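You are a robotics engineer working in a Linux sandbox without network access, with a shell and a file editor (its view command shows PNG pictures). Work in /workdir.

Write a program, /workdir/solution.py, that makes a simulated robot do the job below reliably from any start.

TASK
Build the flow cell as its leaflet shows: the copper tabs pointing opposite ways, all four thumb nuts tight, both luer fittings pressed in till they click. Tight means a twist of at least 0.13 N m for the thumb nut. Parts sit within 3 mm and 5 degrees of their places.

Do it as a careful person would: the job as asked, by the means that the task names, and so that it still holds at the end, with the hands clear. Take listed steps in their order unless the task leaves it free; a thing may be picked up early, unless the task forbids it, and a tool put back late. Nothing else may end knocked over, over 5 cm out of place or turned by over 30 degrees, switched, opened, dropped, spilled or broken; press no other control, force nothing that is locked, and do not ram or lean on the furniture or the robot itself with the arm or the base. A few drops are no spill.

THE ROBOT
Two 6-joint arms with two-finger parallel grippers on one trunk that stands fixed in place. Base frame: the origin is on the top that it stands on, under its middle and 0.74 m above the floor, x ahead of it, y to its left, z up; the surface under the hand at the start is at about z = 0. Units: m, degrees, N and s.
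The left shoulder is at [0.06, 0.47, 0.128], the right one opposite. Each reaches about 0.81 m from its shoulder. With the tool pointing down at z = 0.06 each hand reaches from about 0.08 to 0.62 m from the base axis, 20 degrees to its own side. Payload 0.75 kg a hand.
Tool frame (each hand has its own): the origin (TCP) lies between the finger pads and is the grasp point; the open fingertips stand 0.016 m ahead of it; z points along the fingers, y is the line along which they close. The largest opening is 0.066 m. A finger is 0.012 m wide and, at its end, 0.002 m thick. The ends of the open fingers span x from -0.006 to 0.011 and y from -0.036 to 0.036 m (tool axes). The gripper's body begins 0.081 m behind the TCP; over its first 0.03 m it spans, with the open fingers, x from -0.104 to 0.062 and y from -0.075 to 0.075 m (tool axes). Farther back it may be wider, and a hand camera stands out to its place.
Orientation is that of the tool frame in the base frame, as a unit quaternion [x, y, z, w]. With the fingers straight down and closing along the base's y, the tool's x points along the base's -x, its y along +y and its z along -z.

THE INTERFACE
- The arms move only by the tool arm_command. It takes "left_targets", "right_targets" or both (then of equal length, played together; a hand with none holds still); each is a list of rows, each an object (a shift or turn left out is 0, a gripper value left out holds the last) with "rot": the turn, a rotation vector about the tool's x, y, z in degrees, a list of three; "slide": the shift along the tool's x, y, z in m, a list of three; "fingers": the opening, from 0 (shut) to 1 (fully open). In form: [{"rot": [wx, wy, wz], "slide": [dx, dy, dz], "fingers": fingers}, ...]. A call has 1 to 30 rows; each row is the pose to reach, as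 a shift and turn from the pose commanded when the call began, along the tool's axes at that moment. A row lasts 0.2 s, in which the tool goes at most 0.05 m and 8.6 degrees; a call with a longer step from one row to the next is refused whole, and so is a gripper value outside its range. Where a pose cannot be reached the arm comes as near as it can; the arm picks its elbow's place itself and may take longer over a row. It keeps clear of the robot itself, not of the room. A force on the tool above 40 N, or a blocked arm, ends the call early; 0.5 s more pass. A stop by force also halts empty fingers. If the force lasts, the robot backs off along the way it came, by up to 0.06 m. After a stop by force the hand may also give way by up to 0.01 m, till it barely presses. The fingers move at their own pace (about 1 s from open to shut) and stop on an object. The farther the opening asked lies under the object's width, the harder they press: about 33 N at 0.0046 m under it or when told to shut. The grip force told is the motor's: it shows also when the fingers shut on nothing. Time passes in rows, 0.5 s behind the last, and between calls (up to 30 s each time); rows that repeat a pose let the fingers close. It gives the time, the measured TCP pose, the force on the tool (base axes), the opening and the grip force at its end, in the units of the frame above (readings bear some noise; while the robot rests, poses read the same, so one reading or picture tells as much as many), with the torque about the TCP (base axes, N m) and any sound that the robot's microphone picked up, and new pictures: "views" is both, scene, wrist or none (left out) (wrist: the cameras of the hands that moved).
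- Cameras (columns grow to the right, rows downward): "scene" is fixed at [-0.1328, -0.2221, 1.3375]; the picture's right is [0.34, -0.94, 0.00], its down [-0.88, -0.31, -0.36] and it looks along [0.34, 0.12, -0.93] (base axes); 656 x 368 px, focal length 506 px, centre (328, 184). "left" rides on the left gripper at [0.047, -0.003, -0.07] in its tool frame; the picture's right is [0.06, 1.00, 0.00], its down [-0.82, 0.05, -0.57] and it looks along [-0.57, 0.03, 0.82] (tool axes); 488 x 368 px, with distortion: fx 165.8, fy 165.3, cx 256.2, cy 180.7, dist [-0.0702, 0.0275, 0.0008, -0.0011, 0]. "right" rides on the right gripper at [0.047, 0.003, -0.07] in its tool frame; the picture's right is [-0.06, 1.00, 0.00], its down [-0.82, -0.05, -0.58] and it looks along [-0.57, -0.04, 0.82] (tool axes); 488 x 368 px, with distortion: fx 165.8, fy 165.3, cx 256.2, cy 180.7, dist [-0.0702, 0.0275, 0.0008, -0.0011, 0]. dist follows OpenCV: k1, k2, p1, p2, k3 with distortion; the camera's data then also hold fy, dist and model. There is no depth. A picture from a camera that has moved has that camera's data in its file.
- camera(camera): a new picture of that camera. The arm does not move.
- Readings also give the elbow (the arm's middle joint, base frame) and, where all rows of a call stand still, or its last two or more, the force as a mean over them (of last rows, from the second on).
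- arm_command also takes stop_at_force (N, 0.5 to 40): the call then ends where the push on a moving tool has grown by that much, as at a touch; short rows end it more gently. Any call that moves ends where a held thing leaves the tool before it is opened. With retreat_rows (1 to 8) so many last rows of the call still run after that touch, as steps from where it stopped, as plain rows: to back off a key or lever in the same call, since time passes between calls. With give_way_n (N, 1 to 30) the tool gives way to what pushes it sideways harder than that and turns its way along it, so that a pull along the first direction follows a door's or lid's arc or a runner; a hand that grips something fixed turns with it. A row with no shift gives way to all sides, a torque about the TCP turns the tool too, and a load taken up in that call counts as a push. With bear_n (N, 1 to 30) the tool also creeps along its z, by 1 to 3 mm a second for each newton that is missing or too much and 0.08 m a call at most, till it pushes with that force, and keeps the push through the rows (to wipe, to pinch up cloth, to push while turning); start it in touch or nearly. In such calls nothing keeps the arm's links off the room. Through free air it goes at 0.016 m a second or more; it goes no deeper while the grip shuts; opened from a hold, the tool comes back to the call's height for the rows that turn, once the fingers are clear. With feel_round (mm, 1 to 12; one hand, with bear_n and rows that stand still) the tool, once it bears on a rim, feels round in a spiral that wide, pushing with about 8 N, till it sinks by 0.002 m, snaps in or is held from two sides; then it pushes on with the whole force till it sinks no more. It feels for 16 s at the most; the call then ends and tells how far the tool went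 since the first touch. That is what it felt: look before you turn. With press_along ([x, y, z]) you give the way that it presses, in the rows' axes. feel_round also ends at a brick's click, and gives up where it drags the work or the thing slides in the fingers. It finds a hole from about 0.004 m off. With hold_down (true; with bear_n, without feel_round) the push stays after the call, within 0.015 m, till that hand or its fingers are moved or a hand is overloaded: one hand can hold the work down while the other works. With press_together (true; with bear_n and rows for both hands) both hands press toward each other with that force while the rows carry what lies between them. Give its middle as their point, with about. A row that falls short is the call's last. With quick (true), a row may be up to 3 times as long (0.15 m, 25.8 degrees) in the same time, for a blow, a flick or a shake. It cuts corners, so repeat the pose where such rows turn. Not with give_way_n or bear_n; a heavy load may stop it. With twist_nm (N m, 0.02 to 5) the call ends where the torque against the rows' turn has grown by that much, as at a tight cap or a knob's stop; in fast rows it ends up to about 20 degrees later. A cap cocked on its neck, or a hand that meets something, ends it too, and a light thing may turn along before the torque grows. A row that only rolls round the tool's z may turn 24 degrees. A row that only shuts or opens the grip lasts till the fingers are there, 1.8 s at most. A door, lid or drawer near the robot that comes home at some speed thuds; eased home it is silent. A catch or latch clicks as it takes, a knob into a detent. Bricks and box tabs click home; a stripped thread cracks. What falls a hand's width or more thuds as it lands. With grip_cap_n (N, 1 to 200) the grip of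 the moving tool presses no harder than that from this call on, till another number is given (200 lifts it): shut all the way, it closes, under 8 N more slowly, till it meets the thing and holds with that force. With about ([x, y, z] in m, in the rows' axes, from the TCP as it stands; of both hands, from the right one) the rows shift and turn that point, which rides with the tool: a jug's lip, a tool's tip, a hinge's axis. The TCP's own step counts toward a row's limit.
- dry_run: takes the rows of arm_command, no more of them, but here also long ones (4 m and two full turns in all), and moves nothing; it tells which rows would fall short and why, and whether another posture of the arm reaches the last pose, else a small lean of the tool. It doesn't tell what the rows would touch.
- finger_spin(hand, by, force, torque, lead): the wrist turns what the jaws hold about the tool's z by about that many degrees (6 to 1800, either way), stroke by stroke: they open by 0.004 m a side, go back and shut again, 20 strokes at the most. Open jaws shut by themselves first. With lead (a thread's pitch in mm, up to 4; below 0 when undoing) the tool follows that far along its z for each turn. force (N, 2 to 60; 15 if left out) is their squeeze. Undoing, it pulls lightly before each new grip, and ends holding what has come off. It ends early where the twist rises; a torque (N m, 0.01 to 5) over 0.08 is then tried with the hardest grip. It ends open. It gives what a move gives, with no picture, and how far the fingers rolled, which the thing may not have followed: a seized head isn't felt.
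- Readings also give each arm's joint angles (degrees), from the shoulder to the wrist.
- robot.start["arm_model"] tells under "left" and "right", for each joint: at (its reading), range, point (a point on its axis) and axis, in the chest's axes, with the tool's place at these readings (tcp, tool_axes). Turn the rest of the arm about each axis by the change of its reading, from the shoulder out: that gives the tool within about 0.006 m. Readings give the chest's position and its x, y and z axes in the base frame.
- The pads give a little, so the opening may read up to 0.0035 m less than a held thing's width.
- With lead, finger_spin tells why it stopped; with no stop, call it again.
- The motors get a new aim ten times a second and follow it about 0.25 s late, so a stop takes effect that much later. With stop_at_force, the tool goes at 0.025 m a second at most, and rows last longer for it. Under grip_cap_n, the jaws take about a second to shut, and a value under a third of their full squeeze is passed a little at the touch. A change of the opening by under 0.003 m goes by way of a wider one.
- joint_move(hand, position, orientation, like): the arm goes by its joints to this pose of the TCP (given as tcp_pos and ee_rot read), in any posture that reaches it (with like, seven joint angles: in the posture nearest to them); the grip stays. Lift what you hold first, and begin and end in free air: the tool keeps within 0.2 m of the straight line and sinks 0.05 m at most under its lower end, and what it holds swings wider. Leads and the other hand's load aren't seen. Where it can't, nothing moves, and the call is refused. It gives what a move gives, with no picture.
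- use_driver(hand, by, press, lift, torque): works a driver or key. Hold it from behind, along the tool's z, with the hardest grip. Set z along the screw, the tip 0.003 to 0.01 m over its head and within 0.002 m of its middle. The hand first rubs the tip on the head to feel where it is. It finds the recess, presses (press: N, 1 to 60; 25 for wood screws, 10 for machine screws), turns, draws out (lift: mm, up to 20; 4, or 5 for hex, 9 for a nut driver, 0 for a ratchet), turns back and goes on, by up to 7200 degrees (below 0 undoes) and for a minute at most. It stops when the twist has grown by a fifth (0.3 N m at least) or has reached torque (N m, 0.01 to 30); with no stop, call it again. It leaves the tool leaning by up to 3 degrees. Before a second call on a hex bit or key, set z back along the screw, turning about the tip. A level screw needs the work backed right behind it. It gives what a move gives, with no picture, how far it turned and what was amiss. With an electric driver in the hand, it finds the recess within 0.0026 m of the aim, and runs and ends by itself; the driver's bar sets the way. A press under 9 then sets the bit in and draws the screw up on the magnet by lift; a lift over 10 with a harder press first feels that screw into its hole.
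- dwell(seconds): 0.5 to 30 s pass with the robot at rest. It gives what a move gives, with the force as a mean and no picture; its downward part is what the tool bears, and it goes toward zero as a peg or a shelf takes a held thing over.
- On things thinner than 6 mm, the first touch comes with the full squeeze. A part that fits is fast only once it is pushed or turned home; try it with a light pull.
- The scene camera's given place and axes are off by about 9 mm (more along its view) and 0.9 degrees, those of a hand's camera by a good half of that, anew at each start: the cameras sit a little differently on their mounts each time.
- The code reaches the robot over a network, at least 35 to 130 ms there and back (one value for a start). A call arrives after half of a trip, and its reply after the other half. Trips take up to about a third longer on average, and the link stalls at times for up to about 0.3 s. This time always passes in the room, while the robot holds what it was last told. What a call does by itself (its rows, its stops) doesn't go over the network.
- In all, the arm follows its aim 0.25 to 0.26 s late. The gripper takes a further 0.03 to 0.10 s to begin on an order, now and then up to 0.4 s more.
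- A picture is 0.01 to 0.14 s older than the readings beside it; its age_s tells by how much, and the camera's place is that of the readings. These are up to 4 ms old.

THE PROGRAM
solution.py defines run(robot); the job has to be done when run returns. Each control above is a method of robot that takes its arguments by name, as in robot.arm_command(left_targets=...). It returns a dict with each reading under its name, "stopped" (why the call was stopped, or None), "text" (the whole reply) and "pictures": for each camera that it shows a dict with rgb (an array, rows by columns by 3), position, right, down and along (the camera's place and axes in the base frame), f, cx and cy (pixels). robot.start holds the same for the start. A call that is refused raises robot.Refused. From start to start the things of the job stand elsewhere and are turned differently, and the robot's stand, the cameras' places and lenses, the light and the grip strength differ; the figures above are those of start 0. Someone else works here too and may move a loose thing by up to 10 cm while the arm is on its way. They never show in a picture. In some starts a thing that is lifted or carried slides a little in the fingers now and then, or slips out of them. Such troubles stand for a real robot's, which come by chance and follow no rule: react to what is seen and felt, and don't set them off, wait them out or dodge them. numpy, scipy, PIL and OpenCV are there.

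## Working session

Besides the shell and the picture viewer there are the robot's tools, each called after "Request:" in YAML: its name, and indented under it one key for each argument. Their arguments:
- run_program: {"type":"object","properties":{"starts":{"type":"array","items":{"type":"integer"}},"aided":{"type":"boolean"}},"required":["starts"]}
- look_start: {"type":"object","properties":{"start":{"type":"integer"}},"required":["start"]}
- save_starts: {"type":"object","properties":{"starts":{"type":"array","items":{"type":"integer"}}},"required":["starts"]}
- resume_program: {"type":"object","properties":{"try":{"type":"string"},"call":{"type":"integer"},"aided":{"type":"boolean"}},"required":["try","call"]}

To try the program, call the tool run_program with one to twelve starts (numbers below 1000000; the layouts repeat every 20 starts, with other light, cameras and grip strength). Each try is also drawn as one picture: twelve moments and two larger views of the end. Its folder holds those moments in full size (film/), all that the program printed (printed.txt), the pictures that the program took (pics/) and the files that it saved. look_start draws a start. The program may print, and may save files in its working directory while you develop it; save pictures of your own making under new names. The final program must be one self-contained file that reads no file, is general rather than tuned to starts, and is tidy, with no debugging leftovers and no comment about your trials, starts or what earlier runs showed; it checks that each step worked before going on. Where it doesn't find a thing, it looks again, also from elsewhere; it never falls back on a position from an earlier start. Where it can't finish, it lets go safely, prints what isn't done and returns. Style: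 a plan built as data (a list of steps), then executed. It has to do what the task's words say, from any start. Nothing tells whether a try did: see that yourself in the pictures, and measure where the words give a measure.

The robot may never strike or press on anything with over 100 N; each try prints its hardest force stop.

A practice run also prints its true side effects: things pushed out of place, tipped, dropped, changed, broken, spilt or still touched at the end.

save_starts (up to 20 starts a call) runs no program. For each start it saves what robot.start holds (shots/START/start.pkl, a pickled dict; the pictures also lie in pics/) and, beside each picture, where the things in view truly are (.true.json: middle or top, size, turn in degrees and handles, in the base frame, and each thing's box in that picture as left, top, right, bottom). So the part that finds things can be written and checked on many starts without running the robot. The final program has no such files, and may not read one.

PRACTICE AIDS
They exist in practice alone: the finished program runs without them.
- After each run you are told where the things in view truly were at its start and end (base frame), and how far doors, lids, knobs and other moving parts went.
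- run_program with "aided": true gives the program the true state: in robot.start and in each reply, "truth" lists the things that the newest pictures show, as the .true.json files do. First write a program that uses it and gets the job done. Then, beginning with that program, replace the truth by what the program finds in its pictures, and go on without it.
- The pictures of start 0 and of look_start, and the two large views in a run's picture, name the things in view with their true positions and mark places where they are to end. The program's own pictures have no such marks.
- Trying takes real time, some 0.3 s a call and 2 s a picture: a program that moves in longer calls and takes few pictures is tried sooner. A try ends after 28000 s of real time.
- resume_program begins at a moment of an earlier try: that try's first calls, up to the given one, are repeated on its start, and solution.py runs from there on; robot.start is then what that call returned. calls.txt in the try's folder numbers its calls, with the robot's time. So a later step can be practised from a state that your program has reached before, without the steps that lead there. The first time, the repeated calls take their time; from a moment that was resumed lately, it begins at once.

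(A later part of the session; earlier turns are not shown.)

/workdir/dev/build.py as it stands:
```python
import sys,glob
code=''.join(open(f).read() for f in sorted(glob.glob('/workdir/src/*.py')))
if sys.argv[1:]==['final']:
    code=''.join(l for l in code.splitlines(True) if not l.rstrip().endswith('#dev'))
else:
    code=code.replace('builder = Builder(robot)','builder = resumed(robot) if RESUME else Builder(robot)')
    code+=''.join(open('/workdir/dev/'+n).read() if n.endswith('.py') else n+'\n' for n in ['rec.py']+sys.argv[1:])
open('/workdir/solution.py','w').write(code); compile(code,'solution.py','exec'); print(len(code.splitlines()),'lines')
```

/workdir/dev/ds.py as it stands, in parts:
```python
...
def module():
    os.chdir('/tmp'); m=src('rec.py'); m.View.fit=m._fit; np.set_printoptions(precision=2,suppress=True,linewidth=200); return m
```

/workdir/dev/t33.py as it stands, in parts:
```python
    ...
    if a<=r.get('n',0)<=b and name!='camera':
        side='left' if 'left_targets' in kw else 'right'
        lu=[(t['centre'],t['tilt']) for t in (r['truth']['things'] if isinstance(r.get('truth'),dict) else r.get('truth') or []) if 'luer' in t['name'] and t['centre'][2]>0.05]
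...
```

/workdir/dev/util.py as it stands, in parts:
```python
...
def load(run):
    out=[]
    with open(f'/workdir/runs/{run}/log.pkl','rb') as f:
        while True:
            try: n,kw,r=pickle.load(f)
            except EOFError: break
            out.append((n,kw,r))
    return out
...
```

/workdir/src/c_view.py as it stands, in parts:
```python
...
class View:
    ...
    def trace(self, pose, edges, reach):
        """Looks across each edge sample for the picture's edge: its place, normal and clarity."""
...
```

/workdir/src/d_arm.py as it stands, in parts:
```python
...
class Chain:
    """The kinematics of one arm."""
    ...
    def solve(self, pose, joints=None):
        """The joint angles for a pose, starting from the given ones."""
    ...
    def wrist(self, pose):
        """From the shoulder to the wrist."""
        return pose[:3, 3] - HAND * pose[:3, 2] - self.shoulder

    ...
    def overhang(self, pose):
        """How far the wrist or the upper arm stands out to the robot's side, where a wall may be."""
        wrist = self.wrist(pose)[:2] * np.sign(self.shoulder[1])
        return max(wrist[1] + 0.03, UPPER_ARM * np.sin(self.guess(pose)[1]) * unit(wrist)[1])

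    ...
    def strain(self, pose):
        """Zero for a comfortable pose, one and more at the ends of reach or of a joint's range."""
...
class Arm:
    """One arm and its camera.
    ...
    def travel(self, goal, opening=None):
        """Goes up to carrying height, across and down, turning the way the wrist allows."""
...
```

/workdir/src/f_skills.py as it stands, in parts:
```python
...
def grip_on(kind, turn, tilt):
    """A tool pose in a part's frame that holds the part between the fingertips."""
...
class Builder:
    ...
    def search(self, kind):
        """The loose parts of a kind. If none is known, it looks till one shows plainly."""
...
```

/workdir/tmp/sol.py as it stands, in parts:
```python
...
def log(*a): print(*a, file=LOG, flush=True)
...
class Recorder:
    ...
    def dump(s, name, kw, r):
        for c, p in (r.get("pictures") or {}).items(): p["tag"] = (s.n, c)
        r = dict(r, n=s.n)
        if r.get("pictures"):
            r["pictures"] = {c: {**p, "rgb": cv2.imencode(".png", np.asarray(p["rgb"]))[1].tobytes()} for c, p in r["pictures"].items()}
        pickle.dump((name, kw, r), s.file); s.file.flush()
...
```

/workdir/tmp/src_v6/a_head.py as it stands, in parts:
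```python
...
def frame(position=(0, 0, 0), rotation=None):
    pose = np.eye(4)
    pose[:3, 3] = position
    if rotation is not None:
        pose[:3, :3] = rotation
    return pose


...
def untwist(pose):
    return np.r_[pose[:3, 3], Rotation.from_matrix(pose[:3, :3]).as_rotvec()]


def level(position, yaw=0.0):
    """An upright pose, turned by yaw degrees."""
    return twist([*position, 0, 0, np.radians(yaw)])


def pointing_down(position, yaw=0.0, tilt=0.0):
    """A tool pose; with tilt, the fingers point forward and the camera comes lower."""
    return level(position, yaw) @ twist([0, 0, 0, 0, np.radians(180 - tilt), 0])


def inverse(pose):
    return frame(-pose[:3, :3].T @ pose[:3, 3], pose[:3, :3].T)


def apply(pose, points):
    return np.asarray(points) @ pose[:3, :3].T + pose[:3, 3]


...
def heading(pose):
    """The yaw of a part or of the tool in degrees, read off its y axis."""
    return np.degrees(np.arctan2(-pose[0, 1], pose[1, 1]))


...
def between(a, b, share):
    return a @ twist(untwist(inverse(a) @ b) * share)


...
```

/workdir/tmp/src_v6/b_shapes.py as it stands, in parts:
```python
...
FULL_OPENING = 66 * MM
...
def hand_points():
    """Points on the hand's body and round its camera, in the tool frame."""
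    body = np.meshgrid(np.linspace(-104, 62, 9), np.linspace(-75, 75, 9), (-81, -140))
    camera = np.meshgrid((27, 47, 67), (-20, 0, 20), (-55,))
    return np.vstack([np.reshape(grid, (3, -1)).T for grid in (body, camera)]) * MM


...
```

View /workdir/runs/033_start303/film.png

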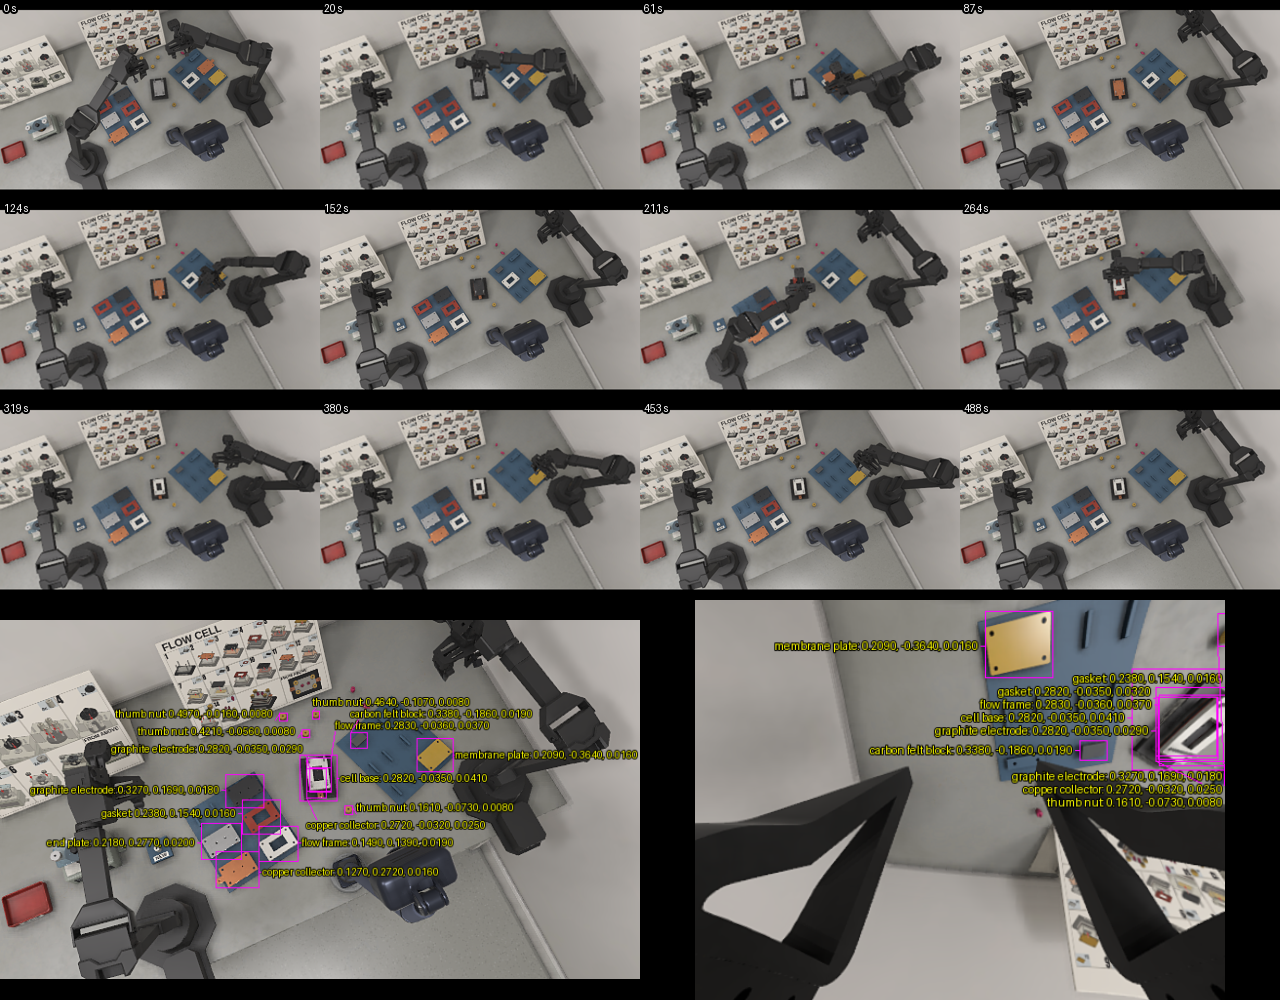

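```bash
cd /workdir; grep -h "meet the robot" runs/028_start108/trace.txt runs/029_start106/trace.txt runs/030_start21[47]/trace.txt | cut -c1-200 | head -8; cat dev/ds.py | head -30; cat dev/util.py | head -20; cat > dev/t40.py <<'E'
from util import *
import ds,pickle
M=ds.module(); globals().update({k:v for k,v in vars(M).items() if not k.startswith('_') and k not in('load',)})
recs=list(load('033_start303'))
st=recs[0][2]
ch=Chain(st['arm_model']['right'],np.array(st['chest position']))
print('shoulder',ch.shoulder,np.degrees(ch.limits).round().tolist())
for n,kw,r in recs:
    if r['n'] in(139,140,150,151,154,168): print(r['n'],r['right_tcp_pos'],r['right_joint angles'],r['right_elbow'],round(heading(frame(rotation=Rotation.from_quat(r['right_ee_rot']).as_matrix()))))
P=level((.208,-.37,.015),107.5)
for turn in(0,180):
  for tilt in(0,10,20,28,35):
    T=P@grip_on('membrane',turn,tilt); print(turn,tilt,round(ch.strain(T),2),np.degrees(ch.solve(T)).round(),np.hypot(*ch.wrist(T)[:2]).round(3),round(ch.overhang(T),3))
E
cd dev; python3 t40.py
```

```text
   # 184 arm_command left hand out of reach, approached as far as the arm can: row 4 (row 4: the arm would meet the robot's body; short by 0.005 m and 0.0 degrees)
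   # 191 arm_command left hand out of reach, approached as far as the arm can: row 2 (row 2: the arm would meet the robot's body; short by 0.026 m and 0.0 degrees)
   # 79 arm_command right hand out of reach, approached as far as the arm can: row 2 (row 2: the arm would meet the robot's body; short by 0.006 m and 7.0 degrees)
   # 81 arm_command right hand out of reach, approached as far as the arm can: row 3 (row 3: the arm would meet the robot's body; short by 0.015 m and 2.0 degrees)
   # 82 arm_command right hand out of reach, approached as far as the arm can: row 8 (row 8: the arm would meet the robot's body; short by 0.003 m and 0.0 degrees)
   # 86 arm_command right hand out of reach, approached as far as the arm can: row 7 (row 7: the arm would meet the robot's body; short by 0.005 m and 1.0 degrees)
   # 1145 arm_command right hand out of reach, approached as far as the arm can: row 6 (row 6: the arm would meet the robot's body; short by 0.004 m and 0.0 degrees)
   # 1146 arm_command right hand out of reach, approached as far as the arm can: row 8 (row 8: the arm would meet the robot's body; short by 0.003 m and 0.0 degrees)
from util import *
import zlib,glob
def records(m,run,what):
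    L={e[2].get('n',i):e[2] for i,e in enumerate(load(run))}
    alltruth=[]
    for r in L.values():
        if r.get('truth'): alltruth+=[p for p in m.truth_parts(r['truth']) if p.pose[2,3]<.017]
    f=open(f'/workdir/tmp/ds/{run}.pkl','rb')
    while True:
        try: e=pickle.load(f)
        except Exception: return
        if e[0]!=what: continue
        n,c=e[1]['tag']; v=m.View(dec(L[n])['pictures'][c]); v.pose=e[1]['pose']; v.covers=e[1]['covers']
        v.clear=np.frombuffer(zlib.decompress(e[1]['clear']),'u1').reshape(v.clear.shape).astype('f4')
        yield n,c,v,e[2:],m.truth_parts(L[n]['truth']),alltruth
def part(m,p):
    return m.Cell(p[0],p[1],1.0,[m.Part(*q) for q in p[2]]) if p[2] is not None else m.Part(p[0],p[1])
def runs(): return [os.path.basename(f)[:-4] for f in sorted(glob.glob('/workdir/tmp/ds/*.pkl'))]
def module():
    os.chdir('/tmp'); m=src('rec.py'); m.View.fit=m._fit; np.set_printoptions(precision=2,suppress=True,linewidth=200); return m
import pickle,cv2,numpy as np,os,sys
def load(run):
    out=[]
    with open(f'/workdir/runs/{run}/log.pkl','rb') as f:
        while True:
            try: n,kw,r=pickle.load(f)
            except EOFError: break
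            out.append((n,kw,r))
    return out
def dec(r):
    if r.get('pictures'):
        r=dict(r); r['pictures']={c:{**p,'rgb':cv2.imdecode(np.frombuffer(p['rgb'],'u1'),1) if isinstance(p['rgb'],bytes) else p['rgb']} for c,p in r['pictures'].items()}
    return r
def src(*names):
    import glob,types
    m=types.ModuleType('sol'); sys.modules['sol']=m
    code=''.join(open(f).read() for f in sorted(glob.glob('/workdir/src/*.py')))+''.join(open('/workdir/dev/'+n).read() for n in names)
    open('/workdir/tmp/sol.py','w').write(code); exec(compile(code,'/workdir/tmp/sol.py','exec'),m.__dict__); return m
def draw(v,items,S=500,pad=12,gamma=1,box=None):
    U=[v.pixels(E[:,:3]@T[:3,:3].T+T[:3,3]) for T,E in items]
shoulder [ 0.06 -0.47  0.13] [[-175.0, 175.0], [-104.0, 70.0], [2.0, 178.0], [-175.0, 175.0], [-105.0, 126.0], [-175.0, 175.0]]
139 [0.2067, -0.3615, 0.0427] [34.3, -22.1, 0.0, 150.5, 2.7, 50.3, 105.4] [0.0114, -0.5023, 0.4264] -73
140 [0.2071, -0.3613, 0.0356] [34.3, -20.6, 0.0, 151.0, 2.7, 48.4, 105.4] [0.018, -0.4972, 0.4282] -73
150 [0.2032, -0.3636, 0.0469] [34.2, -23.0, 0.0, 150.1, 2.7, 52.6, 105.6] [0.0077, -0.5076, 0.4298] -73
151 [0.2024, -0.3655, 0.0502] [33.7, -23.2, 0.0, 149.5, 2.9, 54.4, 104.9] [0.0068, -0.5043, 0.4263] -73
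154 [0.2001, -0.3658, 0.0517] [34.0, -23.9, 0.0, 149.6, 2.8, 54.9, 105.1] [0.0042, -0.5064, 0.4244] -73
168 [0.2025, -0.3667, 0.052] [33.6, -23.8, 0.0, 149.5, 2.6, 54.8, 105.7] [0.0044, -0.5071, 0.426] -74
0 0 0.21 [ 35. -18. 152.  -0.  46. -72.] 0.18 0.059
0 10 0.36 [ 23. -19. 154.  14.  45. -94.] 0.172 0.043
0 20 0.36 [  11.  -17.  154.   27.   48. -115.] 0.172 0.019
0 28 0.25 [   2.  -13.  154.   35.   52. -130.] 0.177 0.023
0 35 0.11 [  -4.   -9.  154.   40.   56. -141.] 0.184 0.044
180 0 0.25 [ 33. -18. 152.   0.  46. 105.] 0.178 0.057
180 10 0.01 [ 44. -15. 150. -12.  50. 124.] 0.191 0.061
180 20 0.0 [ 53. -10. 148. -20.  56. 138.] 0.209 0.048
180 28 0.0 [ 58.  -5. 145. -24.  61. 147.] 0.226 0.027
180 35 0.15 [ 62.   1. 143. -27.  65. 152.] 0.241 0.004
```

```bash
cd /workdir/dev; cat > t41.py <<'E'
from util import *
import glob,re
for d in sorted(glob.glob('/workdir/runs/0[23]*/trace.txt')):
    L=[l for l in open(d) if 'out of reach' in l]
    if not L: continue
    run=d.split('/')[-2]
    if not os.path.exists(f'/workdir/runs/{run}/log.pkl'): continue
    out=[]
    for n,kw,r in load(run):
        if 'out of reach' in r.get('text',''):
            l=[x for x in r['text'].split('\n') if 'out of reach' in x][0]
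            rows=kw.get('left_targets') or kw.get('right_targets') or []
            out.append((r['n'],len(rows),re.sub(r'.*can: ','',l)[:150],r['stopped']))
    print(run,len(out))
    for o in out[:4]: print('   ',*o)
E
python3 t41.py | cut -c1-210 | tail -60
```

```text
024_start1 2
    651 20 row 10 (row 10: joint 6 at its end (1 is at the shoulder); short by 0.005 m and 4.0 degrees) None
    678 20 row 4 (row 4: joint 6 at its end (1 is at the shoulder); short by 0.004 m and 4.0 degrees) None
027_start66 3
    61 11 row 1 (row 1: the arm is stretched; short by 0.003 m and 0.0 degrees) None
    63 11 row 4 (row 4: the arm is stretched; short by 0.003 m and 0.0 degrees) None
    64 11 row 6 (row 6: the arm is stretched; short by 0.003 m and 0.0 degrees) None
027_start83 11
    34 19 row 16 (row 16: joint 5 at its end (1 is at the shoulder); short by 0.005 m and 3.0 degrees) None
    69 18 row 6 (row 6: joint 5 at its end (1 is at the shoulder); short by 0.004 m and 1.0 degrees) None
    71 6 row 1 (row 1: joint 5 at its end (1 is at the shoulder); short by 0.029 m and 1.0 degrees) None
    75 18 row 9 (row 9: joint 2, 5 at its end (1 is at the shoulder); short by 0.004 m and 1.0 degrees) None
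028_start107 28
    11 11 row 1 (row 1: joint 3, 5 at its end (1 is at the shoulder); short by 0.033 m and 1.0 degrees) None
    13 16 row 1 (row 1: the arm is stretched; short by 0.038 m and 1.0 degrees) None
    18 16 row 1 (row 1: the arm is stretched; short by 0.048 m and 1.0 degrees) None
    20 16 row 1 (row 1: the arm is stretched; short by 0.046 m and 1.0 degrees) None
028_start108 2
    184 6 row 4 (row 4: the arm would meet the robot's body; short by 0.005 m and 0.0 degrees) None
    191 4 row 2 (row 2: the arm would meet the robot's body; short by 0.026 m and 0.0 degrees) None
029_start106 4
    79 3 row 2 (row 2: the arm would meet the robot's body; short by 0.006 m and 7.0 degrees) None
    81 11 row 3 (row 3: the arm would meet the robot's body; short by 0.015 m and 2.0 degrees) None
    82 11 row 8 (row 8: the arm would meet the robot's body; short by 0.003 m and 0.0 degrees) None
    86 10 row 7 (row 7: the arm would meet the robot's body; short by 0.005 m and 1.0 degrees) None
030_start214 9
    1145 11 row 6 (row 6: the arm would meet the robot's body; short by 0.004 m and 0.0 degrees) None
    1146 11 row 8 (row 8: the arm would meet the robot's body; short by 0.003 m and 0.0 degrees) None
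    1147 11 row 8 (row 8: the arm would meet the robot's body; short by 0.003 m and 0.0 degrees) None
    1148 4 row 2 (row 2: the arm would meet the robot's body; short by 0.004 m and 0.0 degrees) None
030_start217 3
    1257 7 row 5 (row 5: the arm would meet the robot's body; short by 0.014 m and 0.0 degrees) None
    1281 10 row 7 (row 7: the arm would meet the robot's body; short by 0.008 m and 0.0 degrees) None
    1308 13 row 12 (row 12: the arm would meet the robot's body; short by 0.005 m and 0.0 degrees) None
033_start303 4
    140 5 row 3 (row 3: the arm would meet the robot's body; short by 0.007 m and 0.0 degrees) None
    150 11 row 9 (row 9: the arm would meet the robot's body; short by 0.003 m and 0.0 degrees) None
    151 11 row 7 (row 7: the arm would meet the robot's body; short by 0.004 m and 0.0 degrees) None
    154 7 row 1 (row 1: the arm would meet the robot's body; short by 0.008 m and 1.0 degrees) None
```

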